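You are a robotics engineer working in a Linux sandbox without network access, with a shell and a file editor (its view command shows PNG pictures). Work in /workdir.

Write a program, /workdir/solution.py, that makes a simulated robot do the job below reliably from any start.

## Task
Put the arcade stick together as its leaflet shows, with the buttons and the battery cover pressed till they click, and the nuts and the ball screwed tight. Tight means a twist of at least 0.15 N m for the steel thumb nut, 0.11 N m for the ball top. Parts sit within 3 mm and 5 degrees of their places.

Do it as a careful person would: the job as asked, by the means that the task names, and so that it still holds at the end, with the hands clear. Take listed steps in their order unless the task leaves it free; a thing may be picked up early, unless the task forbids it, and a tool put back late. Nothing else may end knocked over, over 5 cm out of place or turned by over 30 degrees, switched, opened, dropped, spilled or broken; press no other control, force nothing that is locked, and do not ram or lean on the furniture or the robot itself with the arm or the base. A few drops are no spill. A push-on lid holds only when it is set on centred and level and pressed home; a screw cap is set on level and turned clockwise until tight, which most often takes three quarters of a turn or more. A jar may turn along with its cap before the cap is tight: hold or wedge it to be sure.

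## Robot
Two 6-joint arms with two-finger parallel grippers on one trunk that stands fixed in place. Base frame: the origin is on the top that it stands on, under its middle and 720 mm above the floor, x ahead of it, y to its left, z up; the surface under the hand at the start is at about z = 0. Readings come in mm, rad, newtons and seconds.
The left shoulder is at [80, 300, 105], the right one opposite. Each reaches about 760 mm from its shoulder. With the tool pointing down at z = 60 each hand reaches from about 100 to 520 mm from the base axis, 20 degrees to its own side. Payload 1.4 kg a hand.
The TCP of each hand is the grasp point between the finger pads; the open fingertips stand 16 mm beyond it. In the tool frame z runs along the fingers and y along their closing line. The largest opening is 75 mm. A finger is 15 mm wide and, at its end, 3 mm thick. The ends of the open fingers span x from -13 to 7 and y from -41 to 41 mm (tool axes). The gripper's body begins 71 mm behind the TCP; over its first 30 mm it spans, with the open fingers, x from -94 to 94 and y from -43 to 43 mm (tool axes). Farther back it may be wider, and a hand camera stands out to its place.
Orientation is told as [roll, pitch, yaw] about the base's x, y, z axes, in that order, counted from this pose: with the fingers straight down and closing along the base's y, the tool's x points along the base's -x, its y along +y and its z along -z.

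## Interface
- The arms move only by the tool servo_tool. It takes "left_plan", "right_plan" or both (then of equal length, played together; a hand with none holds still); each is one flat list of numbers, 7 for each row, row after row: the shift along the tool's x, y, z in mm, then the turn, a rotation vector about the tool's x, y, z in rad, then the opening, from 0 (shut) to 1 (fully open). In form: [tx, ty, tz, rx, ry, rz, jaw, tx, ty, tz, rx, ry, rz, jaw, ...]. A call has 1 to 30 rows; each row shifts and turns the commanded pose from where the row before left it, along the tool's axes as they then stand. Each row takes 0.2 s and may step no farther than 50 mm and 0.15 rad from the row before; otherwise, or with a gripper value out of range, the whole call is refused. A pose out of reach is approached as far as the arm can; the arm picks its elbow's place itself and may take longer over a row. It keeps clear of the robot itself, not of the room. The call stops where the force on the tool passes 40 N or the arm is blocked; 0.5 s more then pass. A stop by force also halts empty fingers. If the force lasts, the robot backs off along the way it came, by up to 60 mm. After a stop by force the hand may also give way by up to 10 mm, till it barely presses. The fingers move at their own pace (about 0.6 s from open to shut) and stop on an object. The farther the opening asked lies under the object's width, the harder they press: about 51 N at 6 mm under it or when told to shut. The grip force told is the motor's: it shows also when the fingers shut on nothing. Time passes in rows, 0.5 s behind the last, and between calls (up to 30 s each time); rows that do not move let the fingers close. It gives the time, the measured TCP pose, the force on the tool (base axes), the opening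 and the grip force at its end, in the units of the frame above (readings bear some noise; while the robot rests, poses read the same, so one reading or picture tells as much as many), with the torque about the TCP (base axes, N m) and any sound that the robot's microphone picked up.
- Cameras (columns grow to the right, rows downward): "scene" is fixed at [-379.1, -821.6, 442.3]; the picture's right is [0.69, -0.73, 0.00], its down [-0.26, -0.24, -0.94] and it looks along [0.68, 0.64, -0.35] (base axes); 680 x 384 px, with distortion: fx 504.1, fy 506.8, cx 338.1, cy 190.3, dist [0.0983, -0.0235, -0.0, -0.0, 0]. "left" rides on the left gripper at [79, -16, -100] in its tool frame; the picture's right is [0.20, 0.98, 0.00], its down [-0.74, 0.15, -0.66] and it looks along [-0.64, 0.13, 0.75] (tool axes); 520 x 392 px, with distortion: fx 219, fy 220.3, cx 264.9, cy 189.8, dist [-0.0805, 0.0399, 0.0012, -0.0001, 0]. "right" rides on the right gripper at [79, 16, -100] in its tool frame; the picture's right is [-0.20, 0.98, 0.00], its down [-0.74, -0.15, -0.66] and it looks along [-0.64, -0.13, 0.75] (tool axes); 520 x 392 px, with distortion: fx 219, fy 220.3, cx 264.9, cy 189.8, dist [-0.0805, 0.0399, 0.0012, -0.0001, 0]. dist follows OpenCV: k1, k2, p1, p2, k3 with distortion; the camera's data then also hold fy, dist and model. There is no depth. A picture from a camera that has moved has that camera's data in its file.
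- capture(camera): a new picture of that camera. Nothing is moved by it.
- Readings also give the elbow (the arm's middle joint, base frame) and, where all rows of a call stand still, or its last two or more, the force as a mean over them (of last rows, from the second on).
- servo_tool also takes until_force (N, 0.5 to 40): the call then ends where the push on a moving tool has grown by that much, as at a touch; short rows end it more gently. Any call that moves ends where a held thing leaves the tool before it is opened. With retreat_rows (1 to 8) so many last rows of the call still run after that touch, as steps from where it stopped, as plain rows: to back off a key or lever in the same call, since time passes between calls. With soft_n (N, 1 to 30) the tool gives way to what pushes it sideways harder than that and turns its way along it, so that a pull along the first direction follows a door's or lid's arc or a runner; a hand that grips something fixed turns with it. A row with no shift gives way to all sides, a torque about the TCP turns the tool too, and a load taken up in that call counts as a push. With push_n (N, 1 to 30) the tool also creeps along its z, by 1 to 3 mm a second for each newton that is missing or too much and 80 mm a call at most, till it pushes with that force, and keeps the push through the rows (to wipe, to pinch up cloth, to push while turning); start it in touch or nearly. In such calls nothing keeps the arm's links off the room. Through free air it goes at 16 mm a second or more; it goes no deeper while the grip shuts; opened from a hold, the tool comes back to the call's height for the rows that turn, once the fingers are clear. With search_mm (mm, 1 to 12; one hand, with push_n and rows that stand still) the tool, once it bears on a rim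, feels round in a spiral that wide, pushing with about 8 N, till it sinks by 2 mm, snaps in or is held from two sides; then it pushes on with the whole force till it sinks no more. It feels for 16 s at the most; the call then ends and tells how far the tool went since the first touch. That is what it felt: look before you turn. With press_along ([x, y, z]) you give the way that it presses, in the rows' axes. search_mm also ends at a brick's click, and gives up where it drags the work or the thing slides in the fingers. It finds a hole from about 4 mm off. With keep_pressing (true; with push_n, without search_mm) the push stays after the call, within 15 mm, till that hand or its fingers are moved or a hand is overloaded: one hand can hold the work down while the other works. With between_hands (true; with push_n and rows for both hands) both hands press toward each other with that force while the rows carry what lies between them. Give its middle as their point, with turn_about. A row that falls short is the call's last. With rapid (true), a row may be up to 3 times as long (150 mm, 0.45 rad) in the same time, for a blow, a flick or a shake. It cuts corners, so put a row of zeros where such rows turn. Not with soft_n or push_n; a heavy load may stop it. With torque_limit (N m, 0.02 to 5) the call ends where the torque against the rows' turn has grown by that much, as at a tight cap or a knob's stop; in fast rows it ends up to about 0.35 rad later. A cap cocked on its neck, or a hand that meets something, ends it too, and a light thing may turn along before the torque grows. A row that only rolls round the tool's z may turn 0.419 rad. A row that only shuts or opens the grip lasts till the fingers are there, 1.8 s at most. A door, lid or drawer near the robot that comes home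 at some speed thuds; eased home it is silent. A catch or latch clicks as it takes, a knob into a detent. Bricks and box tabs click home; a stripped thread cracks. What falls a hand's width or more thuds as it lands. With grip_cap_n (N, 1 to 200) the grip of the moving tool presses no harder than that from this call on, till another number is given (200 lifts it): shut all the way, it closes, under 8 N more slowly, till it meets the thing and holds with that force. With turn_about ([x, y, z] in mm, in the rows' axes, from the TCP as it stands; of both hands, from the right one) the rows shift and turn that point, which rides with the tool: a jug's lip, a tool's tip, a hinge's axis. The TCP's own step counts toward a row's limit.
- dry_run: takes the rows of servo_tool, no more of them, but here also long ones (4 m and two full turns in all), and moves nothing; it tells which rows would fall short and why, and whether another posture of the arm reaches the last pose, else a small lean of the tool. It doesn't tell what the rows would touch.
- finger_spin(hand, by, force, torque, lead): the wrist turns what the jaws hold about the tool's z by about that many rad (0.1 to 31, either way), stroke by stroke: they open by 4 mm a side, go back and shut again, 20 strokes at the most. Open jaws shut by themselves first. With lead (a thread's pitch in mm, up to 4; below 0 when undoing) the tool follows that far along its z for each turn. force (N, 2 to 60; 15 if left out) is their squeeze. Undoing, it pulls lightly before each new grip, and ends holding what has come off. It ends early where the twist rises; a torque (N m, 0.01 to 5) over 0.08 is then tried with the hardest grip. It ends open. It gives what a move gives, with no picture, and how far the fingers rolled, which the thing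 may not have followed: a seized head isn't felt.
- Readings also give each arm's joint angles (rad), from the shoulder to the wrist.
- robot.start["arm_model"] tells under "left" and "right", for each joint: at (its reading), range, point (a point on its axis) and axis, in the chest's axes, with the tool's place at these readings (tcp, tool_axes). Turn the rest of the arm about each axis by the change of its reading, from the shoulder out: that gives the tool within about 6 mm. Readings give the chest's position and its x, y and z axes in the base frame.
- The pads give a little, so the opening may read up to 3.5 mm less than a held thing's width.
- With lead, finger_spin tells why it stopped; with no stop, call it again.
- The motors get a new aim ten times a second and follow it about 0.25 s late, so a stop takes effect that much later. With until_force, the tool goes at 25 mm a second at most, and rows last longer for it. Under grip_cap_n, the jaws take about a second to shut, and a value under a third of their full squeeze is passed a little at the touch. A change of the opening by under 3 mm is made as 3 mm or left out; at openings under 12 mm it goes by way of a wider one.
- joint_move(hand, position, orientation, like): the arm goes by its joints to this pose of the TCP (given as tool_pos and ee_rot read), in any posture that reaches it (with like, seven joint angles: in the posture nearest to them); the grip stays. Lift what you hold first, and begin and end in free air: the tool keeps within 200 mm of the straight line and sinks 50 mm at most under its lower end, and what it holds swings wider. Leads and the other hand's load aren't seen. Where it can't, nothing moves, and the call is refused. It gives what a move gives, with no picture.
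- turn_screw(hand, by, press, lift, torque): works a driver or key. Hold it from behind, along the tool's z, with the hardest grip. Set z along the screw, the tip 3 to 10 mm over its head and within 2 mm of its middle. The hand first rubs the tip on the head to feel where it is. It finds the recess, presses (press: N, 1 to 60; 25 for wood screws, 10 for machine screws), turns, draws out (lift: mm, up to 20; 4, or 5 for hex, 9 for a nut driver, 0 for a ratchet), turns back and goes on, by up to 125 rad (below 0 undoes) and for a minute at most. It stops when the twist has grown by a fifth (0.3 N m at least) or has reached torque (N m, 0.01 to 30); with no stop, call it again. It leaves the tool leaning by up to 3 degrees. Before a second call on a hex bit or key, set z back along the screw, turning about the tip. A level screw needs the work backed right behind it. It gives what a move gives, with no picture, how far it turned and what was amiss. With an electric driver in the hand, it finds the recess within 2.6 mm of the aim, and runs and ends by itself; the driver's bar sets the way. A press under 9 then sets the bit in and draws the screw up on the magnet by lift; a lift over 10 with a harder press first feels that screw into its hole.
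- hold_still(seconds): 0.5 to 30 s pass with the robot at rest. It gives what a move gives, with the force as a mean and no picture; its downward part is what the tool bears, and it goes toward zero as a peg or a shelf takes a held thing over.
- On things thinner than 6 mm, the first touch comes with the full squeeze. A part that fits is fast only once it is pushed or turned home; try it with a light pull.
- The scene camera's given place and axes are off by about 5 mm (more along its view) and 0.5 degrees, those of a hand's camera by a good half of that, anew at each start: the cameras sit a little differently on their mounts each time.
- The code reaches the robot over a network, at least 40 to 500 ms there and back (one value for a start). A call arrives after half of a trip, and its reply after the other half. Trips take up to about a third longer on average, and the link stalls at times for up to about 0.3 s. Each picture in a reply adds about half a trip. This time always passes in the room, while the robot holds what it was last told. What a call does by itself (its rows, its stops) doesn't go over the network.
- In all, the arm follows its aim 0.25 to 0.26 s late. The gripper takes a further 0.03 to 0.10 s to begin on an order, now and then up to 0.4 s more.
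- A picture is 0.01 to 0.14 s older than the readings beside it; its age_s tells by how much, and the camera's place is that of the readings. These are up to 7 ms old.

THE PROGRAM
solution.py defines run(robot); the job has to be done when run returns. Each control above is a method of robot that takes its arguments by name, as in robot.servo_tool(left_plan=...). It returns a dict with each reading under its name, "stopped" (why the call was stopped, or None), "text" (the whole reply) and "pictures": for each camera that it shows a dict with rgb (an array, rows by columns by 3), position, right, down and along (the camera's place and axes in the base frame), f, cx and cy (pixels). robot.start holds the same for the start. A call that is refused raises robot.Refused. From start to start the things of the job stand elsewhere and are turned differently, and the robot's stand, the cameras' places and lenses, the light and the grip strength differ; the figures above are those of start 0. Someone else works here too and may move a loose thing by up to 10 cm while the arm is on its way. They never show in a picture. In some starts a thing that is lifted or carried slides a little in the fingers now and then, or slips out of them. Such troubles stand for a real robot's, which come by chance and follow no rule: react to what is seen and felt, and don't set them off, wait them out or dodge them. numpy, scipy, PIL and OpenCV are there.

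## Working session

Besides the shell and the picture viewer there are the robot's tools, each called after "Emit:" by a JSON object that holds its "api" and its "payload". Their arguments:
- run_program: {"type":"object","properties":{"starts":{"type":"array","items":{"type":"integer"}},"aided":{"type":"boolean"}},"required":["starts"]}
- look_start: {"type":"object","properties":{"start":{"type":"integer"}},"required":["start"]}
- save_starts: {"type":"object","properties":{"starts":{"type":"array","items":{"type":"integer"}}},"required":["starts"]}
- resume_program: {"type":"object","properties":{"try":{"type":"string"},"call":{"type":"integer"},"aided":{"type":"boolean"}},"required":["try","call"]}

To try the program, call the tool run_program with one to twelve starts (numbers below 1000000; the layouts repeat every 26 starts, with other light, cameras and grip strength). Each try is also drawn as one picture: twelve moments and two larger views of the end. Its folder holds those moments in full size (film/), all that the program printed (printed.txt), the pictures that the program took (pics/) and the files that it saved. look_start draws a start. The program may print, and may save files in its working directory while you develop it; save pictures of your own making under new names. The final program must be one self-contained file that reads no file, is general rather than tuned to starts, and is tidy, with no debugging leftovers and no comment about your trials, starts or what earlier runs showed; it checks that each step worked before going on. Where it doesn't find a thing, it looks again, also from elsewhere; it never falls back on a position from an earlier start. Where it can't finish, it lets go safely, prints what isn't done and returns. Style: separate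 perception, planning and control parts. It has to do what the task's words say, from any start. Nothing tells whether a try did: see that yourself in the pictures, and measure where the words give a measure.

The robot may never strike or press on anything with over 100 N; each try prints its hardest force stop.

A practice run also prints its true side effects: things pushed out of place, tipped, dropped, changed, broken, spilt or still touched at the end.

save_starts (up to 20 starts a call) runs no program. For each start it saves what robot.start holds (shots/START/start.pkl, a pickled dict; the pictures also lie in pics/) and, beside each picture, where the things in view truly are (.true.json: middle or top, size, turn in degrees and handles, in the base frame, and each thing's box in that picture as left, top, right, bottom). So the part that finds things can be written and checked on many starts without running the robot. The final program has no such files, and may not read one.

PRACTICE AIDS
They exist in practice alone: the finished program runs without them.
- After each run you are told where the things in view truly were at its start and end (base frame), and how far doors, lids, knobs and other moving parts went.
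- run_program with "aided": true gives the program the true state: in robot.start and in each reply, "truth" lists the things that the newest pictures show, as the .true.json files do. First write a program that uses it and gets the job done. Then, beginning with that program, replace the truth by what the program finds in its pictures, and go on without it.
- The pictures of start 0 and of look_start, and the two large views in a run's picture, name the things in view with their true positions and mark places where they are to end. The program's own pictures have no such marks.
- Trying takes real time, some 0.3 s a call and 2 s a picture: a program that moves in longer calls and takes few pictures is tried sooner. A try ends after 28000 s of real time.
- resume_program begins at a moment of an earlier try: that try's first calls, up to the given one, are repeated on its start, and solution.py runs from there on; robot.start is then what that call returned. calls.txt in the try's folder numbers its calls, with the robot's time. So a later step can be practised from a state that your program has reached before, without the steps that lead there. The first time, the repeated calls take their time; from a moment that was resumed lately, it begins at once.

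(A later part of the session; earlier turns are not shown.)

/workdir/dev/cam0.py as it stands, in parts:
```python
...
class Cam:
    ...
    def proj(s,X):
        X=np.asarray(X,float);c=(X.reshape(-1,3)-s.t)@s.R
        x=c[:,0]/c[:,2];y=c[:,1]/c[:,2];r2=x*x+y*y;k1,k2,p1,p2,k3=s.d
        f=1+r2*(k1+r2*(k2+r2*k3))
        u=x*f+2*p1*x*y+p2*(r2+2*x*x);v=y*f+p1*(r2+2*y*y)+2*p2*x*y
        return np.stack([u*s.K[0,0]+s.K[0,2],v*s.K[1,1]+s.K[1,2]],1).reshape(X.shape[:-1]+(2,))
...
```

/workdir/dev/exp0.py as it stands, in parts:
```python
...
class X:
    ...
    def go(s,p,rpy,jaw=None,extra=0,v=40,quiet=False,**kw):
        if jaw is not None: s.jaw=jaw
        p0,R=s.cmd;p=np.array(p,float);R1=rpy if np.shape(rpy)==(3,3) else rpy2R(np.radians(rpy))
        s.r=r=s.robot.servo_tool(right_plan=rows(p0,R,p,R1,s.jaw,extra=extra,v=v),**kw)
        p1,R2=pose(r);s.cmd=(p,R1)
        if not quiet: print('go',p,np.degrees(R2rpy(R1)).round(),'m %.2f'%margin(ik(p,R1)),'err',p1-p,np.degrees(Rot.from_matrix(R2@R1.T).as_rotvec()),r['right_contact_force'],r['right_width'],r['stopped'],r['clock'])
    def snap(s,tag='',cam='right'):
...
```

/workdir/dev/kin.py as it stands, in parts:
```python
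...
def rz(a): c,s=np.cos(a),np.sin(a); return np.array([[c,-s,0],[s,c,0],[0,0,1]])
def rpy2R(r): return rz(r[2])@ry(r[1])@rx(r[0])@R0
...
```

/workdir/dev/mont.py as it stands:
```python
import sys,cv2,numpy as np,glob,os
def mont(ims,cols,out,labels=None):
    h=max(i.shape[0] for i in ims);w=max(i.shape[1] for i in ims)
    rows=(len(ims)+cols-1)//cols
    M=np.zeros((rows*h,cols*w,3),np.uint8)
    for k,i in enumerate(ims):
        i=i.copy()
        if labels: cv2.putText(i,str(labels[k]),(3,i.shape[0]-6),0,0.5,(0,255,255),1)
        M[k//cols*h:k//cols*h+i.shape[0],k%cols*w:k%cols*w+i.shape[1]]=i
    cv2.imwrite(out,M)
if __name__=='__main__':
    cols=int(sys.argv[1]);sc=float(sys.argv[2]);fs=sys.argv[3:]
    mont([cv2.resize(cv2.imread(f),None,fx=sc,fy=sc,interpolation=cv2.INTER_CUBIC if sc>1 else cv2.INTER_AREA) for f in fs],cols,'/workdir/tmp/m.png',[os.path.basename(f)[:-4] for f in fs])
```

Emit:
{"api": "run_program", "payload": {"starts": [0,7,8,13], "aided": true}}

```text
start 0: the program ran to its end; ended at 116 s after 114 calls; force stops 0; side effects: none; picture: runs/007_start0/film.png
truly, at the start (base frame, mm): arcade stick case middle [242.0, -205.0, 32.0], turned -84.0 degrees; joystick unit middle [412.0, -234.0, 38.0], turned -28.0 degrees; shaft sleeve middle [405.0, -120.0, 17.0], turned -68.0 degrees; dust washer middle [250.0, -5.0, 6.0], turned -71.0 degrees; battery pack middle [122.0, -494.0, 17.0], turned -125.0 degrees; battery cover middle [224.0, -448.0, 7.0], turned -80.0 degrees; white arcade button middle [320.0, -514.0, 14.0], turned -89.0 degrees; white arcade button middle [475.0, -505.0, 14.0], turned -83.0 degrees; red arcade button middle [290.0, -395.0, 14.0], turned -93.0 degrees; yellow arcade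 button middle [359.0, -459.0, 14.0], turned -94.0 degrees; green arcade button middle [356.0, -404.0, 14.0], turned -78.0 degrees; blue arcade button middle [299.0, -460.0, 14.0], turned -95.0 degrees; orange arcade button middle [436.0, -333.0, 14.0], turned -101.0 degrees; purple arcade button middle [435.0, -412.0, 14.0], turned -69.0 degrees; steel thumb nut middle [293.0, 62.0, 5.0], turned -61.0 degrees; steel thumb nut middle [228.0, 64.0, 5.0], turned -93.0 degrees
truly, at the end (base frame, mm): arcade stick case middle [242.0, -205.0, 32.0], turned -84.0 degrees; joystick unit middle [412.0, -234.0, 38.0], turned -28.0 degrees; shaft sleeve middle [405.0, -120.0, 17.0], turned -68.0 degrees; dust washer middle [250.0, -5.0, 6.0], turned -71.0 degrees; battery pack middle [122.0, -494.0, 17.0], turned -125.0 degrees; battery cover middle [224.0, -448.0, 7.0], turned -80.0 degrees; white arcade button middle [320.0, -514.0, 14.0], turned -89.0 degrees; white arcade button middle [475.0, -505.0, 14.0], turned -83.0 degrees; red arcade button middle [290.0, -395.0, 14.0], turned -93.0 degrees; yellow arcade button middle [359.0, -459.0, 14.0], turned -94.0 degrees; green arcade button middle [356.0, -404.0, 14.0], turned -78.0 degrees; blue arcade button middle [299.0, -460.0, 14.0], turned -95.0 degrees; orange arcade button middle [436.0, -333.0, 14.0], turned -101.0 degrees; purple arcade button middle [435.0, -412.0, 14.0], turned -69.0 degrees; steel thumb nut middle [293.0, 62.0, 5.0], turned -61.0 degrees; steel thumb nut middle [228.0, 64.0, 5.0], turned -93.0 degrees
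9 err [5.23 1.31 1.29] [ 0.43 -0.54  0.22] [1.1, 0.6, 0.8] 75.0 None 76.4
go [ 270.58 -148.62  109.19] [ -2. -11. -20.] m 0.34 err [-1.58  1.42  0.21] [ 0.27  0.59 -0.31] [-0.6, -0.6, -0.9] 75.0 None 78.7
go [ 275.73 -287.08  119.74] [-8.  0. 18.] m 0.26 err [3.57 2.38 0.26] [-0.13 -0.35 -0.1 ] [0.3, 1.2, 0.6] 75.0 None 80.8
go [ 245.33 -231.51  192.25] [ 11. -19. -14.] m 0.24 err [ 1.87 -1.39  0.55] [-0.17  0.19 -0.05] [1.0, 0.4, 1.7] 75.0 None 83.0
go [205.96 -34.63 185.36] [  3. -22. -13.] m 0.09 err [-1.26  0.13 -0.66] [0.68 0.19 0.35] [-0.8, -2.3, -1.8] 75.0 None 85.1
go [ 278.15 -209.08  157.39] [  4.  -9. -40.] m 0.21 err [ 1.45 -0.92  1.51] [-0.31  0.14 -0.25] [1.0, 1.3, 1.7] 75.0 None 87.0
go [ 265.45 -153.92  167.92] [ 10. -17. -56.] m 0.19 err [ 0.65  1.72 -1.42] [0.35 0.17 0.23] [0.4, 0.6, 0.1] 30.2 None 88.5
go [ 300.38 -216.53  136.27] [ -3.   4. -65.] m 0.13 err [ 0.32 -0.77  0.23] [-0.18 -0.49 -0.03] [-1.4, -0.4, -1.2] 30.2 None 90.2
go [ 230.92 -272.97  140.76] [ -5.  -9. -35.] m 0.15 err [0.68 1.27 1.84] [ 0.41  0.51 -0.37] [0.3, -0.7, 1.0] 30.2 None 92.2
go [ 262.58 -111.74  209.26] [  9. -16. -23.] m 0.13 err [-2.08 -2.06 -1.66] [0.26 0.52 0.21] [-0.7, -1.2, -1.6] 30.2 None 94.1
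go [ 187.84 -107.76  195.25] [  0. -12.  25.] m 0.09 err [ 5.96  2.16 -0.15] [ 0.37 -0.58 -0.56] [0.8, 0.0, 0.3] 30.2 None 96.4
go [ 271.51 -188.15  179.59] [  4.  -9. -39.] m 0.11 err [-0.21 -0.25  3.01] [-0.14 -0.51  0.58] [0.3, 1.5, 2.8] 30.2 None 99.3
go [ 251.92 -246.86  122.96] [ 27.  -2. -67.] m 0.53 err [-0.02 -0.24  0.94] [-0.38  0.28  0.42] [1.0, 0.4, 0.2] 30.2 None 101.2
go [ 228.39 -163.76  188.55] [12. -8. -8.] m 0.17 err [ 1.11  2.36 -0.75] [ 0.71 -0.13 -0.2 ] [-0.4, -1.5, -2.0] 30.2 None 104.0
go [ 292.97 -210.45  126.36] [ 17. -21. -49.] m 0.58 err [0.03 2.95 0.54] [0.15 0.68 0.77] [1.2, 0.9, 0.2] 30.2 None 106.2
go [ 355.47 -179.1   219.73] [ 15.  -5. -63.] m 0.13 err [-0.27  0.4  -0.13] [-0.35 -0.5   0.43] [0.2, 0.3, 0.0] 30.2 None 107.7
go [ 258.66 -243.47  121.43] [ 6. -3. -4.] m 0.30 err [2.34 1.17 0.27] [-0.52  0.71 -0.36] [1.0, 0.3, 0.5] 30.2 None 110.2
go [ 175.04 -169.8   206.66] [  4. -24.   1.] m 0.08 err [ 1.36  1.7  -3.96] [-0.    0.66  0.3 ] [0.7, -1.0, -2.3] 30.2 None 111.9
go [ 225.68 -259.    141.5 ] [ -6. -12. -20.] m 0.18 err [ 2.62 -0.    1.4 ] [-0.3  -0.83  0.03] [-0.2, -0.2, 1.1] 30.2 None 113.7
go [ 256.19 -250.69  105.9 ] [ -3.   3. -67.] m 0.22 err [-0.29  0.19  1.6 ] [-0.44 -0.08  0.62] [-0.7, 0.1, -0.3] 30.2 None 116.0

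start 7: the program ran to its end; ended at 124 s after 114 calls; force stops 0; side effects: none; picture: runs/007_start7/film.png
truly, at the start (base frame, mm): arcade stick case middle [296.0, -213.0, 32.0], turned -95.0 degrees; joystick unit middle [467.0, -208.0, 38.0], turned 20.0 degrees; shaft sleeve middle [421.0, 0.0, 17.0], turned -91.0 degrees; dust washer middle [217.0, -23.0, 6.0], turned -94.0 degrees; battery pack middle [197.0, -503.0, 17.0], turned -63.0 degrees; battery cover middle [264.0, -426.0, 7.0], turned -91.0 degrees; white arcade button middle [499.0, -491.0, 14.0], turned -79.0 degrees; white arcade button middle [360.0, -533.0, 14.0], turned -99.0 degrees; red arcade button middle [317.0, -388.0, 14.0], turned -90.0 degrees; yellow arcade button middle [400.0, -463.0, 14.0], turned -87.0 degrees; green arcade button middle [449.0, -329.0, 14.0], turned -68.0 degrees; blue arcade button middle [322.0, -443.0, 14.0], turned -73.0 degrees; orange arcade button middle [437.0, -395.0, 14.0], turned -81.0 degrees; purple arcade button middle [379.0, -411.0, 14.0], turned -81.0 degrees; steel thumb nut middle [288.0, 60.0, 5.0], turned -89.0 degrees; steel thumb nut middle [478.0, 6.0, 5.0], turned -65.0 degrees
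truly, at the end (base frame, mm): arcade stick case middle [296.0, -213.0, 32.0], turned -95.0 degrees; joystick unit middle [467.0, -208.0, 38.0], turned 20.0 degrees; shaft sleeve middle [421.0, 0.0, 17.0], turned -91.0 degrees; dust washer middle [217.0, -23.0, 6.0], turned -94.0 degrees; battery pack middle [197.0, -503.0, 17.0], turned -63.0 degrees; battery cover middle [264.0, -426.0, 7.0], turned -91.0 degrees; white arcade button middle [499.0, -491.0, 14.0], turned -79.0 degrees; white arcade button middle [360.0, -533.0, 14.0], turned -99.0 degrees; red arcade button middle [317.0, -388.0, 14.0], turned -90.0 degrees; yellow arcade button middle [400.0, -463.0, 14.0], turned -87.0 degrees; green arcade button middle [449.0, -329.0, 14.0], turned -68.0 degrees; blue arcade button middle [322.0, -443.0, 14.0], turned -73.0 degrees; orange arcade button middle [437.0, -395.0, 14.0], turned -81.0 degrees; purple arcade button middle [379.0, -411.0, 14.0], turned -81.0 degrees; steel thumb nut middle [288.0, 60.0, 5.0], turned -89.0 degrees; steel thumb nut middle [478.0, 6.0, 5.0], turned -65.0 degrees
 [-1.95  1.02 -3.99] [0.52 1.31 0.27] [0.7, -0.6, 0.3] 74.9 None 83.7
go [ 267.89 -194.2   114.99] [  3. -29.  10.] m 0.69 err [0.21 1.7  0.51] [ 0.63  0.94 -0.25] [0.4, 0.4, 0.8] 74.9 None 85.6
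go [ 310.18 -347.65  133.58] [ 0. -9.  5.] m 0.32 err [ 0.92  0.95 -0.88] [ 0.18 -0.34 -0.16] [-2.6, 1.9, -1.5] 74.9 None 87.7
go [ 257.42 -254.66  111.67] [-1. -8. 64.] m 0.33 err [ 0.88 -1.24 -0.17] [-0.45  0.25 -0.82] [1.6, 0.5, 0.7] 74.9 None 90.4
go [ 302.53 -244.45  159.32] [-11. -12.  64.] m 0.34 err [-2.83  0.75 -2.12] [0.59 0.51 0.4 ] [-0.9, -1.3, -1.3] 74.9 None 91.9
go [ 318.35 -292.65  151.17] [-26. -14.  80.] m 0.59 err [ 0.25  0.85 -0.17] [-0.33  0.6  -0.28] [0.4, 0.3, 0.8] 74.9 None 93.6
go [ 300.34 -257.75  124.97] [10. -6. 32.] m 0.24 err [ 0.26 -0.25 -0.37] [-0.32 -0.78  0.7 ] [-1.5, -0.2, -1.3] 30.4 None 96.3
go [ 323.62 -359.12  153.32] [ 5. -8.  5.] m 0.20 err [ 0.78  1.62 -1.12] [ 0.58 -1.1   0.82] [-1.4, 0.6, -1.9] 30.4 None 98.5
go [ 337.69 -299.67  145.23] [-10. -12.  31.] m 0.39 err [ 0.11  1.37 -1.03] [ 0.83  0.86 -0.61] [1.6, 0.2, 1.0] 30.4 None 100.5
go [ 252.77 -109.64  155.49] [ 10. -29.  -3.] m 0.55 err [-1.17  0.34 -0.99] [-0.2   0.91  0.45] [0.5, 0.6, -0.2] 30.4 None 102.8
go [ 258.39 -295.86  106.73] [ 10.  -4. -36.] m 0.40 err [ 0.71 -1.84 -2.23] [-0.37 -0.79 -0.12] [0.6, 0.8, 1.0] 30.4 None 105.1
go [ 264.55 -180.03  165.13] [  0. -16. -44.] m 0.10 err [-0.25  0.93 -1.13] [ 0.91 -0.52  0.26] [0.0, -1.2, -1.3] 30.4 None 107.0
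go [ 251.74 -301.38  124.5 ] [ -4.   2. -44.] m 0.15 err [ 0.36 -0.92  2.7 ] [-0.81 -0.63 -0.18] [0.0, -0.5, 1.2] 30.4 None 108.9
go [ 304.2  -223.76  170.53] [  1. -12. -58.] m 0.10 err [ 1.5   1.96 -0.63] [ 0.72 -0.49  0.16] [0.6, -0.2, 0.2] 30.4 None 110.6
go [ 275.66 -342.86  137.68] [ 17.  -5. -33.] m 0.30 err [0.14 0.46 3.02] [-0.84 -0.81 -0.28] [0.1, -0.2, 0.3] 30.4 None 112.7
go [ 276.99 -339.51  107.86] [ 11.  -8. -12.] m 0.40 err [1.21 2.51 4.34] [ 0.55 -0.64 -0.46] [-0.1, 0.0, 0.5] 30.4 None 114.4
go [ 352.42 -175.71  184.11] [ 17. -24. -52.] m 0.42 err [0.38 0.61 0.29] [ 0.65 -0.43  0.4 ] [-0.2, -0.3, -0.5] 30.4 None 116.8
go [ 276.1 -281.1  140.1] [  7.   1. -26.] m 0.19 err [ 3.8 -0.1  2.4] [-0.33 -1.4  -0.21] [-1.0, 0.5, 0.3] 30.4 None 118.8
go [ 253.7  -223.55  135.33] [-12.   4.  38.] m 0.16 err [1.5  2.75 1.67] [ 1.24 -0.65 -0.67] [0.2, 0.3, -0.4] 30.4 None 122.0
go [ 249.8  -218.17  142.41] [-10.  -1.  56.] m 0.23 err [ 0.7  -1.93  0.29] [-0.78  0.1  -0.92] [1.2, 0.2, 1.6] 30.4 None 123.9

start 8: the program ran to its end; ended at 141 s after 114 calls; force stops 0; side effects: none; picture: runs/007_start8/film.png
truly, at the start (base frame, mm): arcade stick case middle [345.0, -192.0, 32.0], turned -89.0 degrees; joystick unit middle [482.0, -175.0, 38.0], turned -3.0 degrees; shaft sleeve middle [401.0, -1.0, 17.0], turned -101.0 degrees; dust washer middle [217.0, 3.0, 6.0], turned -58.0 degrees; battery pack middle [165.0, -391.0, 17.0], turned -124.0 degrees; battery cover middle [241.0, -442.0, 7.0], turned -115.0 degrees; white arcade button middle [367.0, -525.0, 14.0], turned -117.0 degrees; white arcade button middle [295.0, -517.0, 14.0], turned -65.0 degrees; red arcade button middle [328.0, -394.0, 14.0], turned -81.0 degrees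; yellow arcade button middle [408.0, -448.0, 14.0], turned -88.0 degrees; green arcade button middle [388.0, -366.0, 14.0], turned -99.0 degrees; blue arcade button middle [313.0, -455.0, 14.0], turned -74.0 degrees; orange arcade button middle [488.0, -350.0, 14.0], turned -59.0 degrees; purple arcade button middle [504.0, -471.0, 14.0], turned -108.0 degrees; steel thumb nut middle [357.0, 51.0, 5.0], turned -101.0 degrees; steel thumb nut middle [467.0, 40.0, 5.0], turned -101.0 degrees
truly, at the end (base frame, mm): arcade stick case middle [345.0, -192.0, 32.0], turned -89.0 degrees; joystick unit middle [482.0, -175.0, 38.0], turned -3.0 degrees; shaft sleeve middle [401.0, -1.0, 17.0], turned -101.0 degrees; dust washer middle [217.0, 3.0, 6.0], turned -58.0 degrees; battery pack middle [165.0, -391.0, 17.0], turned -124.0 degrees; battery cover middle [241.0, -442.0, 7.0], turned -115.0 degrees; white arcade button middle [367.0, -525.0, 14.0], turned -117.0 degrees; white arcade button middle [295.0, -517.0, 14.0], turned -65.0 degrees; red arcade button middle [328.0, -394.0, 14.0], turned -81.0 degrees; yellow arcade button middle [408.0, -448.0, 14.0], turned -88.0 degrees; green arcade button middle [388.0, -366.0, 14.0], turned -99.0 degrees; blue arcade button middle [313.0, -455.0, 14.0], turned -74.0 degrees; orange arcade button middle [488.0, -350.0, 14.0], turned -59.0 degrees; purple arcade button middle [504.0, -471.0, 14.0], turned -108.0 degrees; steel thumb nut middle [357.0, 51.0, 5.0], turned -101.0 degrees; steel thumb nut middle [467.0, 40.0, 5.0], turned -101.0 degrees
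0.16  0.2  -0.78] [0.4, -0.9, -0.5] 74.9 None 93.1
go [ 393.41 -266.36  199.95] [-13. -13.  59.] m 0.24 err [-3.31 -0.44  1.55] [-0.51  0.35 -0.33] [-0.5, -0.1, 0.2] 74.9 None 95.7
go [ 327.58 -290.21  170.35] [-0. -4. 37.] m 0.09 err [ 3.72 -0.19  1.95] [-0.16 -0.52  0.63] [1.9, 0.9, 0.1] 74.9 None 98.0
go [ 371.65 -335.84  167.48] [-12. -20.  40.] m 0.45 err [ 0.75 -0.76 -0.88] [-0.34  0.8  -0.34] [2.1, -0.5, 0.6] 74.9 None 100.1
go [ 356.05 -211.39  127.43] [ -3. -25.  26.] m 0.65 err [-0.15  1.59  1.47] [0.21 0.43 0.21] [1.6, 0.6, 0.9] 74.9 None 102.3
go [ 343.49 -189.9   144.18] [ 6. -7. 27.] m 0.21 err [ 0.21 -2.4   0.52] [-0.35 -0.57 -0.53] [-2.1, -0.8, -0.9] 74.9 None 104.4
go [ 355.55 -163.65  140.07] [-6.  3. 63.] m 0.13 err [-0.15  0.05  0.53] [ 0.78 -0.11 -0.76] [-1.1, -0.5, -0.9] 30.1 None 107.0
go [196.46 -71.23 155.72] [-11. -26.  29.] m 0.32 err [2.04 3.63 1.58] [0.62 0.59 0.29] [0.9, 0.7, 0.8] 30.1 None 109.8
go [ 274.22 -194.15  129.74] [ -8. -22.  -6.] m 0.38 err [-0.82 -1.25  1.16] [-0.53  0.29 -0.29] [-0.2, 1.0, 0.5] 30.1 None 112.2
go [ 303.55 -136.97  208.94] [  7. -22. -17.] m 0.22 err [ 0.85 -2.93 -1.34] [-0.37 -0.39 -0.07] [-0.7, -1.1, -1.0] 30.1 None 114.3
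go [391.23 -91.76 179.65] [  6. -21. -38.] m 0.14 err [-2.73  3.56  2.15] [ 0.59 -0.1   0.73] [-2.1, -1.2, -1.4] 30.1 None 116.3
go [ 325.48 -240.89  176.5 ] [-12. -20.  16.] m 0.35 err [ 1.12 -1.51 -0.2 ] [-0.56  0.51 -0.38] [1.1, 0.3, 1.0] 30.1 None 119.2
go [ 334.58 -254.9   180.64] [-25. -17.  68.] m 0.53 err [ 0.02 -1.   -0.54] [-0.48  0.69 -0.42] [1.0, -0.4, 0.8] 30.1 None 122.0
go [ 287.62 -277.8   197.81] [-10. -18.  31.] m 0.25 err [ 1.58 -0.6  -0.71] [-0.22 -0.09  0.43] [-0.7, -0.2, -1.7] 30.1 None 124.4
go [ 281.13 -303.56  162.04] [ -1. -13. -13.] m 0.25 err [ 3.27 -0.64  4.16] [-0.21 -1.05  0.46] [-0.4, 1.7, 1.0] 30.1 None 127.1
go [ 306.37 -185.73  120.89] [ -7. -21.  -3.] m 0.46 err [-1.77 -0.87  3.61] [0.42 0.33 0.4 ] [-0.4, -0.8, 0.3] 30.1 None 129.3
go [ 382.78 -282.06  187.63] [-18. -10.  32.] m 0.26 err [-0.38  0.76  0.27] [-0.15 -0.31 -0.08] [-1.4, -0.2, -1.9] 30.1 None 131.8
go [ 230.04 -190.79  219.97] [ -5. -28.   5.] m 0.12 err [3.86 2.39 2.13] [0.71 0.04 0.52] [1.0, -0.3, 0.6] 30.1 None 134.2
go [ 369.43 -268.85  132.74] [ -8. -16.  65.] m 0.45 err [-6.43 -0.65 -2.14] [-0.08  0.87 -0.34] [-0.5, -0.2, -0.3] 30.1 None 137.6
go [ 339.41 -202.72  127.14] [-16.  -7.  33.] m 0.37 err [-0.51 -2.18 -0.24] [ 0.56 -0.1   0.25] [-1.7, -1.1, -1.5] 30.1 None 140.0

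start 13: the program ran to its end; ended at 118 s after 114 calls; force stops 0; side effects: none; picture: runs/007_start13/film.png
truly, at the start (base frame, mm): arcade stick case middle [335.0, -155.0, 32.0], turned -90.0 degrees; joystick unit middle [486.0, -133.0, 38.0], turned 3.0 degrees; shaft sleeve middle [496.0, -13.0, 17.0], turned -75.0 degrees; dust washer middle [195.0, 40.0, 6.0], turned -115.0 degrees; battery pack middle [248.0, -454.0, 17.0], turned -109.0 degrees; battery cover middle [182.0, -280.0, 7.0], turned -116.0 degrees; white arcade button middle [274.0, -352.0, 14.0], turned -103.0 degrees; white arcade button middle [303.0, -429.0, 14.0], turned -80.0 degrees; red arcade button middle [332.0, -341.0, 14.0], turned -68.0 degrees; yellow arcade button middle [410.0, -405.0, 14.0], turned -95.0 degrees; green arcade button middle [490.0, -231.0, 14.0], turned -70.0 degrees; blue arcade button middle [399.0, -345.0, 14.0], turned -71.0 degrees; orange arcade button middle [475.0, -327.0, 14.0], turned -88.0 degrees; purple arcade button middle [485.0, -404.0, 14.0], turned -99.0 degrees; steel thumb nut middle [390.0, 101.0, 5.0], turned -109.0 degrees; ball top middle [480.0, 43.0, 16.0], turned -91.0 degrees
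truly, at the end (base frame, mm): arcade stick case middle [335.0, -155.0, 32.0], turned -90.0 degrees; joystick unit middle [486.0, -133.0, 38.0], turned 3.0 degrees; shaft sleeve middle [496.0, -13.0, 17.0], turned -75.0 degrees; dust washer middle [195.0, 40.0, 6.0], turned -115.0 degrees; battery pack middle [248.0, -454.0, 17.0], turned -109.0 degrees; battery cover middle [182.0, -280.0, 7.0], turned -116.0 degrees; white arcade button middle [274.0, -352.0, 14.0], turned -103.0 degrees; white arcade button middle [303.0, -429.0, 14.0], turned -80.0 degrees; red arcade button middle [332.0, -341.0, 14.0], turned -68.0 degrees; yellow arcade button middle [410.0, -405.0, 14.0], turned -95.0 degrees; green arcade button middle [490.0, -231.0, 14.0], turned -70.0 degrees; blue arcade button middle [399.0, -345.0, 14.0], turned -71.0 degrees; orange arcade button middle [475.0, -327.0, 14.0], turned -88.0 degrees; purple arcade button middle [485.0, -404.0, 14.0], turned -99.0 degrees; steel thumb nut middle [402.0, 20.0, 5.0], turned -89.0 degrees; steel thumb nut middle [390.0, 101.0, 5.0], turned -109.0 degrees
0.92  0.37  0.04] [1.2, -0.4, 1.1] 75.0 None 80.4
go [ 288.06 -150.28  113.95] [  5. -28. -21.] m 0.59 err [-0.06  0.18  3.95] [ 0.48  0.14 -0.16] [-0.8, -0.8, 0.4] 75.0 None 82.5
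go [ 377.86 -130.47  156.24] [ 17. -24. -54.] m 0.48 err [-0.66  1.87  0.46] [0.12 0.17 0.55] [-0.8, -0.9, -0.5] 75.0 None 84.5
go [ 289.46 -245.29  165.39] [ 10.  -1. -16.] m 0.14 err [ 0.24 -0.01 -0.99] [-0.68 -0.44 -0.34] [-1.3, -0.4, -1.8] 75.0 None 86.6
go [ 365.27 -313.64  152.45] [-12.  -6.  32.] m 0.29 err [-1.87  0.34  3.45] [ 0.54  0.15 -0.51] [-0.9, -0.4, 0.7] 75.0 None 88.9
go [ 355.47 -118.99  133.03] [ -5. -14.  -2.] m 0.28 err [-3.77 -1.01  0.27] [0.55 0.63 0.57] [-2.6, -1.4, 0.0] 75.0 None 91.0
go [ 290.97 -235.62  194.33] [ -4. -22.  17.] m 0.30 err [6.83 1.32 1.67] [-0.55 -0.8  -0.36] [1.5, 0.5, 1.2] 29.9 None 92.8
go [ 402.9  -192.8   110.36] [-15.   3.  53.] m 0.29 err [-1.5   0.4  -0.06] [ 0.57 -0.01 -0.34] [-1.9, -1.0, -1.3] 29.9 None 94.9
go [ 389.88 -202.16  113.97] [-23. -14.  75.] m 0.78 err [ 0.32 -0.14 -1.67] [-1.15  0.81 -0.34] [1.3, 1.2, 0.8] 29.9 None 96.6
go [ 334.26 -276.83  154.93] [  2. -17.   7.] m 0.38 err [ 1.04 -0.37 -6.03] [-1.14  0.86  0.38] [2.9, 0.2, -0.5] 29.9 None 99.3
go [ 250.3  -273.9   180.75] [  7.  -6. -32.] m 0.10 err [5.2  0.4  0.65] [-0.43 -0.33  0.55] [1.0, 0.0, 1.2] 29.9 None 101.5
go [ 219.82 -193.99  185.64] [ 15. -26. -22.] m 0.31 err [-0.92  1.09  0.76] [-0.23  0.96  0.57] [0.9, -0.2, 1.3] 29.9 None 103.2
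go [ 249.79 -210.49  173.44] [  8. -27. -34.] m 0.28 err [-0.89  2.29 -1.94] [0.25 0.42 0.36] [-0.6, 0.6, -1.1] 29.9 None 104.7
go [ 314.49 -119.98  193.54] [  7. -10. -43.] m 0.10 err [ 0.61 -2.52 -0.94] [-0.56 -0.58  0.08] [-1.9, -1.5, -1.7] 29.9 None 106.1
go [ 281.88 -226.15  202.35] [ 21. -11. -69.] m 0.25 err [0.02 0.25 0.05] [-0.9   0.43 -0.13] [0.6, 0.3, 0.8] 29.9 None 107.8
go [ 299.13 -278.02  159.21] [ 14.  -9. -22.] m 0.29 err [-1.63  0.42 -1.71] [-0.55  0.27 -0.46] [-1.4, 0.6, -1.3] 29.9 None 110.2
go [ 292.18 -227.68  217.34] [ 10. -17. -35.] m 0.15 err [ 1.92  1.78 -3.64] [0.29 0.6  0.26] [-0.4, -0.1, -1.2] 29.9 None 111.7
go [ 375.86 -184.95  110.64] [ 12. -24.  -3.] m 0.77 err [ 1.34 -2.95  3.36] [-0.64 -0.29 -0.6 ] [-1.2, 0.2, -0.3] 29.9 None 113.7
go [ 314.94 -114.    162.25] [-17.  -7.  48.] m 0.21 err [-0.44  0.5  -0.85] [ 0.56  0.23 -0.55] [-0.9, -1.4, -1.2] 29.9 None 116.2
go [ 229.73 -189.31  178.6 ] [ -8. -17.  20.] m 0.18 err [4.97 2.21 2.6 ] [-0.36 -0.7   0.15] [0.8, 0.9, 1.7] 29.9 None 117.9
```

```bash
cd /workdir
python3 -c "
import sys;sys.path.insert(0,'dev')
from cam0 import *
from mont import mont
d=pickle.load(open(f'shots/10/start.pkl','rb'));c=Cam(d['pictures']['scene'])
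a=np.radians(-91);U,V=np.meshgrid(np.arange(-150,150,.25),np.arange(100,-100,-.25))
X=np.stack([336+U*np.cos(a)-V*np.sin(a),-203+U*np.sin(a)+V*np.cos(a),46+0*U],-1)
uv=c.proj(X).astype(np.float32);o=cv2.remap(c.rgb,uv[...,0],uv[...,1],cv2.INTER_CUBIC)[:,:,::-1].copy()
o=(255*(o/255.)**.6).astype(np.uint8)
for u in range(-140,150,20): cv2.line(o,((u+150)*4,0),((u+150)*4,800),(255,255,0));cv2.putText(o,str(u),((u+150)*4,10),0,.4,(255,0,0))
for v in range(-80,100,20): cv2.line(o,(0,(100-v)*4),(1200,(100-v)*4),(255,255,0));cv2.putText(o,str(v),(0,(100-v)*4),0,.4,(255,0,0))
cv2.imwrite('tmp/m.png',o)
"
```

```text
(no output)
```

View /workdir/tmp/m.png

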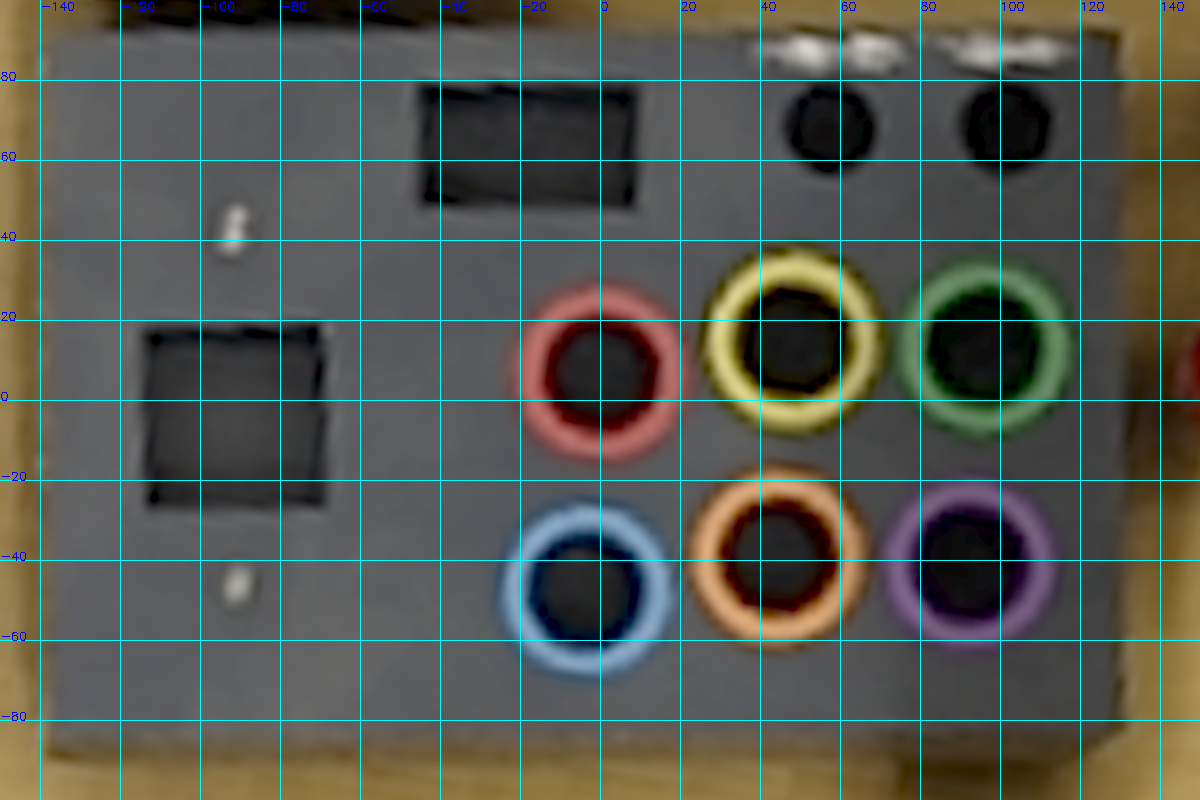

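```bash
cd /workdir; cat > dev/ba0.py <<'EOF'
import sys;sys.path.insert(0,'/workdir/dev')
from cam0 import *
from kin import *
from mont import mont
from scipy.ndimage import map_coordinates,gaussian_filter1d
from scipy.optimize import least_squares
np.set_printoptions(precision=2,suppress=True,linewidth=200)
RING={'red':(4,3),'yellow':(52,11),'green':(100,9),'blue':(0,-51),'orange':(48,-43),'purple':(96,-45)}
HUE={'red':0,'orange':22,'yellow':50,'green':120,'blue':210,'purple':285}
def rings(rgb):
    hsv=cv2.cvtColor(cv2.GaussianBlur(rgb,(0,0),.7).astype(np.float32)/255,cv2.COLOR_RGB2HSV)
    f=rgb.astype(np.float32);ch=cv2.GaussianBlur(f,(0,0),.7);ch=ch.max(2)-ch.min(2)
    out={}
    for n,h in HUE.items():
        dh=np.abs((hsv[...,0]-h+180)%360-180)
        m=((dh<{'red':13,'orange':13,'yellow':15,'green':40,'blue':20,'purple':30}[n])&(ch>24)&(hsv[...,1]>.3)).astype(np.uint8)
        cs,hi=cv2.findContours(m,cv2.RETR_CCOMP,cv2.CHAIN_APPROX_NONE)
        best=None
        for c,hh in zip(cs,hi[0] if hi is not None else []):
            if hh[3]<0 or len(c)<25: continue
            a=cv2.contourArea(c);A=cv2.contourArea(cs[hh[3]]);e=cv2.fitEllipse(c)
            if not .3<a/A<.7 or abs(a/(np.pi*e[1][0]*e[1][1]/4)-1)>.06: continue
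            if f[int(e[0][1]),int(e[0][0])].max()>70: continue
            if best is None or a>best[0]: best=(a,e[0])
        if best: out[n]=best[1]
    return out
def edges(cam,X,T,L=4):
    uv=cam.proj(X);t=cam.proj(X+T*.1)-uv;t/=np.linalg.norm(t,axis=1)[:,None];n=np.c_[t[:,1],-t[:,0]]
    s=np.arange(-L-2,L+2.01,.25)
    P=uv[:,None]+s[None,:,None]*n[:,None]
    img=cam.rgb.astype(np.float32)
    prof=0
    for k in (-1,0,1):
        Q=(P+k*t[:,None]).astype(np.float32);prof=prof+cv2.remap(img,Q[...,0],Q[...,1],cv2.INTER_CUBIC)/3
    g=np.linalg.norm(gaussian_filter1d(prof,2.5,axis=1,order=1),axis=2)*4
    g[:,:8]=0;g[:,-8:]=0
    i=(g*np.exp(-.5*(s/L)**2)).argmax(1);r=np.arange(len(i))
    for _ in range(3):
        i=i+(g[r,i+1]>g[r,i])-(g[r,i-1]>g[r,i]).astype(int)
    a,b,c=g[r,i-1],g[r,i],g[r,i+1]
    off=s[i]+.25*.5*(a-c)/np.minimum(a-2*b+c,-1e-6)
    h,w=img.shape[:2]
    ok=(b>5)&(a>0)&(c>0)&(uv[:,0]>6)&(uv[:,0]<w-7)&(uv[:,1]>6)&(uv[:,1]<h-7)&(((X-cam.t)@cam.R)[:,2]>20)
    return uv+off[:,None]*n,n,ok
P0=np.array([*sum(RING.values(),()),21.5,15.2, 61,64,105,64,12.2, -14,60,27.5,15.5, -88,-8,22.5,22.5, 135,88],float)
def model(p):
    X=[];T=[];G=[]
    def circ(c,r,g,n=32):
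        a=np.arange(n)*2*np.pi/n;X.append(np.c_[c[0]+r*np.cos(a),c[1]+r*np.sin(a),0*a]);T.append(np.c_[-np.sin(a),np.cos(a),0*a]);G.extend([g]*n)
    def rect(c,hx,hy,g,step):
        k=np.array([[-1,-1],[1,-1],[1,1],[-1,1],[-1,-1]])
        for i in range(4):
            n=step[i%2];t=(np.arange(n)+1.)/(n+1);q=(k[i]+t[:,None]*(k[i+1]-k[i]))*[hx,hy]+c
            X.append(np.c_[q,0*t]);T.append(np.tile([*(k[i+1]-k[i])/2,0],(n,1)));G.extend([g]*n)
    for i in range(6): circ(p[2*i:2*i+2],p[12],0);circ(p[2*i:2*i+2],p[13],1)
    circ(p[14:16],p[18],2,24);circ(p[16:18],p[18],2,24)
    rect(p[19:21],p[21],p[22],3,(14,8));rect(p[23:25],p[25],p[26],4,(12,12));rect((0,0),p[27],p[28],5,(40,28))
    return np.vstack(X),np.vstack(T),np.array(G)
def moved(cam,d):
    c=Cam.__new__(Cam);c.__dict__=dict(cam.__dict__);c.R=cam.R@Rot.from_rotvec(d[:3]).as_matrix();c.t=cam.t+d[3:];return c
def gmask(uv,w):
    x,y=uv.T;hw=12+.85*w
    return ~((y>140)&(np.abs(x-266)<hw+(y-140)*1.1))&(y<270)
def fit(cam,X,T,w,Ls=(5,3,2)):
    for L in Ls:
        e,n,ok=edges(cam,X,T,L);ok&=gmask(e,w)
        f=lambda d:((moved(cam,d).proj(X[ok])-e[ok])*n[ok]).sum(1)
        s=least_squares(f,np.zeros(6),loss='cauchy',f_scale=L/6,x_scale=[.01]*3+[1]*3);cam=moved(cam,s.x)
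    return cam,e,n,ok,s.fun
if __name__=='__main__':
    D=[]
    X,T,G=model(P0)
    for st in (0,7,8,13):
        L=pickle.load(open(f'/workdir/runs/007_start{st}/log.pkl','rb'))
        for k,l in enumerate(L):
            cam=Cam(l[2]);r=rings(cam.rgb)
            if len(r)<4: continue
            case=[t for t in json.load(open(f'/workdir/shots/{st}/pics/000_scene.true.json'))['things'] if 'case' in t['name']][0]
            Rc=rz(np.radians(case['yaw']));tc=np.array([*case['centre'][:2],46])
            cam.R=Rc.T@cam.R;cam.t=Rc.T@(cam.t-tc)
            O=np.array([[*RING[n],0] for n in r]);U=np.array(list(r.values()))
            s=least_squares(lambda d:np.r_[(moved(cam,d).proj(O)-U).ravel(),d[:3]*10,d[3:]*.03],np.zeros(6),x_scale=[.01]*3+[1]*3)
            c2,e,n,ok,res=fit(moved(cam,s.x),X,T,l[1]['right_width'])
            D.append(dict(st=st,k=k,cam=c2,read=cam,r=l[1],Rc=Rc,tc=tc,n=ok.sum(),res=np.median(np.abs(res))))
        print(st,len(D),np.median([d['res'] for d in D]))
    p=P0.copy()
    for it in range(4):
        X,T,G=model(p);H=0;b=0
        J_model=np.stack([(model(p+np.eye(len(p))[i]*.01)[0]-X) for i in range(len(p))])
        for d in D:
            d['cam'],e,n,ok,res=fit(d['cam'],X,T,d['r']['right_width'],(2,));cam=d['cam'];d['res']=np.median(np.abs(res))
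            if d['res']>.4: continue
            f=lambda c,Y:((c.proj(Y[ok])-e[ok])*n[ok]).sum(1)
            r0=f(cam,X);w=1/(1+(r0/.3)**2)
            Jc=np.stack([(f(moved(cam,np.eye(6)[i]*1e-4),X)-r0)/1e-4 for i in range(6)],1)
            Jm=np.stack([(f(cam,X+j)-r0)/.01 for j in J_model],1)
            A=np.linalg.solve(Jc.T@(w[:,None]*Jc),Jc.T@(w[:,None]*Jm));Jr=Jm-Jc@A
            H=H+Jr.T@(w[:,None]*Jr);b=b+Jr.T@(w*r0)
        pr=np.zeros(len(p))+1e-3;pr[27]=1e9
        p=p-np.linalg.solve(H+np.diag(pr),b);print(p,np.median([d['res'] for d in D]))
    pickle.dump((p,D),open('/workdir/tmp/ba0.pkl','wb'))
EOF
time python3 dev/ba0.py
```

```text
0 50 0.35572740102707184
7 96 0.36053867686911545
8 143 0.3393020290305686
13 183 0.33132776464284963
[  3.97   2.64  52.09  10.68 100.23   8.69  -0.04 -51.42  48.08 -43.43  96.21 -45.42  20.93  15.2   61.94  63.62 106.02  63.71  11.61 -14.07  59.45  27.56  15.41 -88.1   -7.91  22.72  22.72 135.
  87.9 ] 0.3333842001164599
[  4.03   2.46  52.15  10.48 100.3    8.48   0.01 -51.62  48.15 -43.62  96.29 -45.63  20.79  15.21  62.09  63.39 106.15  63.43  11.61 -14.04  59.26  27.6   15.43 -88.07  -7.9   22.8   22.79 135.
  87.91] 0.16125108651083195
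[  4.07   2.36  52.19  10.36 100.33   8.34   0.04 -51.72  48.18 -43.72  96.32 -45.76  20.75  15.22  62.16  63.25 106.22  63.26  11.61 -14.    59.17  27.61  15.44 -88.05  -7.91  22.83  22.81 135.
  87.92] 0.1381554509307767
[  4.09   2.3   52.21  10.29 100.34   8.26   0.06 -51.78  48.2  -43.78  96.33 -45.82  20.73  15.23  62.2   63.18 106.25  63.17  11.61 -13.98  59.12  27.62  15.44 -88.04  -7.91  22.84  22.82 135.
  87.92] 0.13174543575186148
real	0m44.499s
user	0m40.112s
sys	0m1.744s
```

```bash
cd /workdir; cat > dev/ba1.py <<'EOF'
from ba0 import *
p,D=pickle.load(open('/workdir/tmp/ba0.pkl','rb'))
p=np.array([4,2,52,10,100,8,0,-52,48,-44,96,-46,20.7,15.2,62,63,106,63,11.6,-14,59,27.55,15.4,-88,-8,22.75,22.75,134.7,87.8])
X,T,G=model(p)
out=[]
for d in D:
    cam,e,n,ok,res=fit(d['cam'],X,T,d['r']['right_width'],(2,1.5));d['cam']=cam
    r=d['r'];pt=np.array(r['right_tool_pos']);Rt=rpy2R(r['right_ee_rot'])
    Rr=d['Rc']@d['read'].R;tr=d['Rc']@d['read'].t+d['tc']
    Rv=d['Rc']@cam.R;tv=d['Rc']@cam.t+d['tc']
    Rm=Rt.T@Rr;tm=Rt.T@(tr-pt)
    Rtrue=Rv@Rm.T;ptrue=tv-Rtrue@tm
    q=np.array(r['right_joint angles'])[[0,1,3,4,5,6]]
    out.append(dict(st=d['st'],k=d['k'],q=q,pt=pt,Rt=Rt,ptrue=ptrue,Rtrue=Rtrue,res=np.median(np.abs(res)),n=ok.sum(),Rm=Rm,tm=tm))
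    if d['st']==7 and d['k']<24: print(d['st'],d['k'],ok.sum(),'%.2f'%np.median(np.abs(res)),q,'dp',ptrue-pt,'drot',np.degrees(Rot.from_matrix(Rtrue@Rt.T).as_rotvec()),'dq',np.degrees(ik(ptrue,Rtrue)-ik(pt,Rt)))
pickle.dump(out,open('/workdir/tmp/ba1.pkl','wb'));pickle.dump((p,D),open('/workdir/tmp/ba0b.pkl','wb'))
for st in (0,7,8,13):
    o=[x for x in out if x['st']==st and x['res']<.25]
    dq=np.array([np.degrees(ik(x['ptrue'],x['Rtrue'])-ik(x['pt'],x['Rt'])) for x in o])
    dp=np.array([x['ptrue']-x['pt'] for x in o]);dr=np.array([np.degrees(Rot.from_matrix(x['Rtrue']@x['Rt'].T).as_rotvec()) for x in o])
    print(st,len(o),'dq',dq.mean(0),dq.std(0),'dp',dp.mean(0),dp.std(0),'dr',dr.mean(0),dr.std(0))
    print(np.mean([x['tm'] for x in o],0),np.std([x['tm'] for x in o],0),np.mean([x['Rm'] for x in o],0).T.round(4).tolist())
EOF
cd dev; python3 ba1.py
```

```text
7 0 504 0.14 [-0.17  0.25  1.55  1.36  1.41 -0.64] dp [-0.35  0.22 -0.57] drot [-2.96  4.08  1.43] dq [ 1.94  3.25 -3.33  3.57  3.52  0.67]
7 2 430 0.18 [ 0.32 -0.29  2.13  0.92  1.52 -0.83] dp [ 1.7  -7.89 -6.56] drot [-4.86  2.65  0.07] dq [ 0.71  3.65 -1.61  2.05  3.74 -0.67]
7 3 532 0.12 [-0.02 -0.18  1.82  1.16  1.57 -0.65] dp [-1.55 -0.12 -5.32] drot [-3.24  3.94  0.6 ] dq [ 2.1   2.97 -1.5   2.49  3.54  0.42]
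7 4 536 0.14 [-0.05  0.28  1.58  1.35  1.58 -0.88] dp [1.61 0.82 2.46] drot [-3.41  3.76  1.84] dq [ 2.04  3.45 -3.8   4.01  3.5   0.55]
7 5 583 0.10 [-0.   -0.28  1.73  1.32  1.72 -0.55] dp [-2.27 -2.39 -4.05] drot [-3.3   3.88  0.19] dq [ 1.82  2.48 -0.77  2.31  3.6   0.48]
7 7 414 0.16 [ 0.17 -0.18  2.04  1.13  1.65  0.76] dp [-0.85 -5.16 -5.07] drot [-4.27  2.77  1.27] dq [ 1.52  3.03 -1.54  1.99  3.7  -0.2 ]
7 8 534 0.11 [ 0.39 -0.    1.58  1.18  1.78  1.42] dp [ 0.96 -6.94 -9.8 ] drot [-4.91  1.97  0.26] dq [ 0.72  2.6  -1.57  2.45  3.7  -0.92]
7 9 534 0.14 [ 0.47 -0.36  2.06  1.04  1.89  0.77] dp [  2.95 -10.22  -7.2 ] drot [-4.87  1.73  0.15] dq [-0.05  2.7  -0.56  1.06  3.24 -1.61]
7 11 519 0.13 [0.17 0.   1.66 1.27 1.41 0.36] dp [-0.85 -5.42 -6.58] drot [-4.43  2.98  0.68] dq [ 1.22  2.99 -2.12  2.87  3.87 -0.14]
7 12 517 0.15 [ 0.02 -0.2   1.99  1.11  1.57 -0.27] dp [-1.21 -1.57 -4.03] drot [-3.43  3.76  0.92] dq [ 1.99  3.29 -1.69  2.28  3.44  0.4 ]
7 13 616 0.18 [-0.81 -0.26  1.87  1.25  1.12 -1.23] dp [-0.94 12.48 -9.87] drot [0.46 5.09 0.52] dq [4.49 1.   0.5  1.16 4.16 3.25]
7 14 613 0.13 [-0.35 -0.24  1.75  1.24  1.23 -1.19] dp [-2.95  3.79 -9.72] drot [-1.86  4.85  0.1 ] dq [ 3.01  2.23 -0.65  1.95  4.1   1.65]
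7 16 572 0.10 [ 0.03 -0.28  1.93  1.11  1.54 -1.18] dp [-1.09 -1.42 -6.48] drot [-3.86  3.98  0.29] dq [ 2.2   3.19 -1.36  2.32  4.11  0.55]
7 17 523 0.10 [ 0.21 -0.3   1.86  1.27  1.66 -1.06] dp [-0.25 -5.12 -4.22] drot [-4.45  3.18  0.31] dq [ 1.38  2.89 -0.91  2.1   3.8   0.06]
7 18 436 0.21 [ 0.6  -0.34  2.16  1.03  1.71 -0.5 ] dp [  5.84 -11.34  -3.3 ] drot [-5.48  1.42  0.36] dq [-0.54  3.54 -1.28  1.69  3.38 -1.83]
7 19 420 0.14 [ 0.12 -0.33  1.95  1.34  1.58 -0.73] dp [-0.71 -4.57 -2.45] drot [-4.14  3.13  0.99] dq [ 1.86  2.73 -0.79  1.74  3.77  0.32]
7 20 479 0.14 [ 0.23 -0.21  1.92  1.11  1.66  0.53] dp [-0.47 -6.63 -6.67] drot [-4.3   2.71  0.39] dq [ 0.99  2.81 -1.26  2.04  3.58 -0.46]
7 21 615 0.13 [0.88 0.02 1.64 1.29 1.98 1.06] dp [  8.66 -13.52  -4.03] drot [-5.61 -0.43  0.82] dq [-0.76  2.07 -0.89  1.8   3.61 -2.45]
7 22 440 0.11 [-0.    0.02  1.76  1.35  1.51  0.87] dp [-1.6  -1.94 -4.66] drot [-3.85  3.18  1.54] dq [ 1.99  2.78 -2.03  2.48  3.8   0.49]
7 23 516 0.09 [ 0.1  -0.12  1.62  1.44  1.51  0.63] dp [-2.2  -4.66 -7.01] drot [-4.17  3.06  0.66] dq [ 1.59  2.34 -1.    2.16  3.9   0.26]
0 50 dq [ 0.5   0.03  0.37 -0.06  0.23 -2.07] [0.39 0.29 0.35 0.2  0.44 0.29] dp [-1.16 -0.21 -2.14] [1.01 1.85 0.95] dr [-0.75  0.09  2.43] [0.61 0.33 0.15]
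[ 78.91  16.45 -99.64] [0.21 0.22 0.17] [[-0.2021, 0.9794, -0.0], [-0.7385, -0.1524, -0.6568], [-0.6433, -0.1327, 0.754]]
7 46 dq [ 1.31  2.86 -1.42  2.19  3.67 -0.14] [1.2  0.51 0.83 0.67 0.29 1.2 ] dp [ 0.74 -4.63 -4.9 ] [3.06 5.46 3.12] dr [-4.06  2.87  0.78] [1.2  1.25 0.57]
[ 78.81  16.12 -99.54] [0.28 0.19 0.21] [[-0.2037, 0.979, -0.0003], [-0.738, -0.1537, -0.6571], [-0.6434, -0.1336, 0.7538]]
8 42 dq [ 0.3  -0.92  0.18  0.02 -0.31 -1.14] [0.41 0.36 0.32 0.3  0.47 0.37] dp [-2.09  0.87  3.  ] [1.18 0.92 0.86] dr [ 0.13 -0.73  1.45] [0.43 0.45 0.17]
[ 78.62  16.3  -99.68] [0.18 0.24 0.16] [[-0.203, 0.9792, -0.0016], [-0.7387, -0.1542, -0.6562], [-0.6428, -0.132, 0.7546]]
13 39 dq [-0.29 -1.42  0.93 -1.04  0.83  1.61] [0.63 0.39 0.33 0.34 0.39 0.58] dp [ 1.23 -2.28  2.01] [1.17 2.37 1.05] dr [ 0.37 -1.77 -1.98] [0.62 0.27 0.16]
[ 79.03  16.4  -99.62] [0.25 0.27 0.15] [[-0.2026, 0.9793, 0.0005], [-0.7384, -0.1524, -0.6569], [-0.6432, -0.1335, 0.7539]]
```

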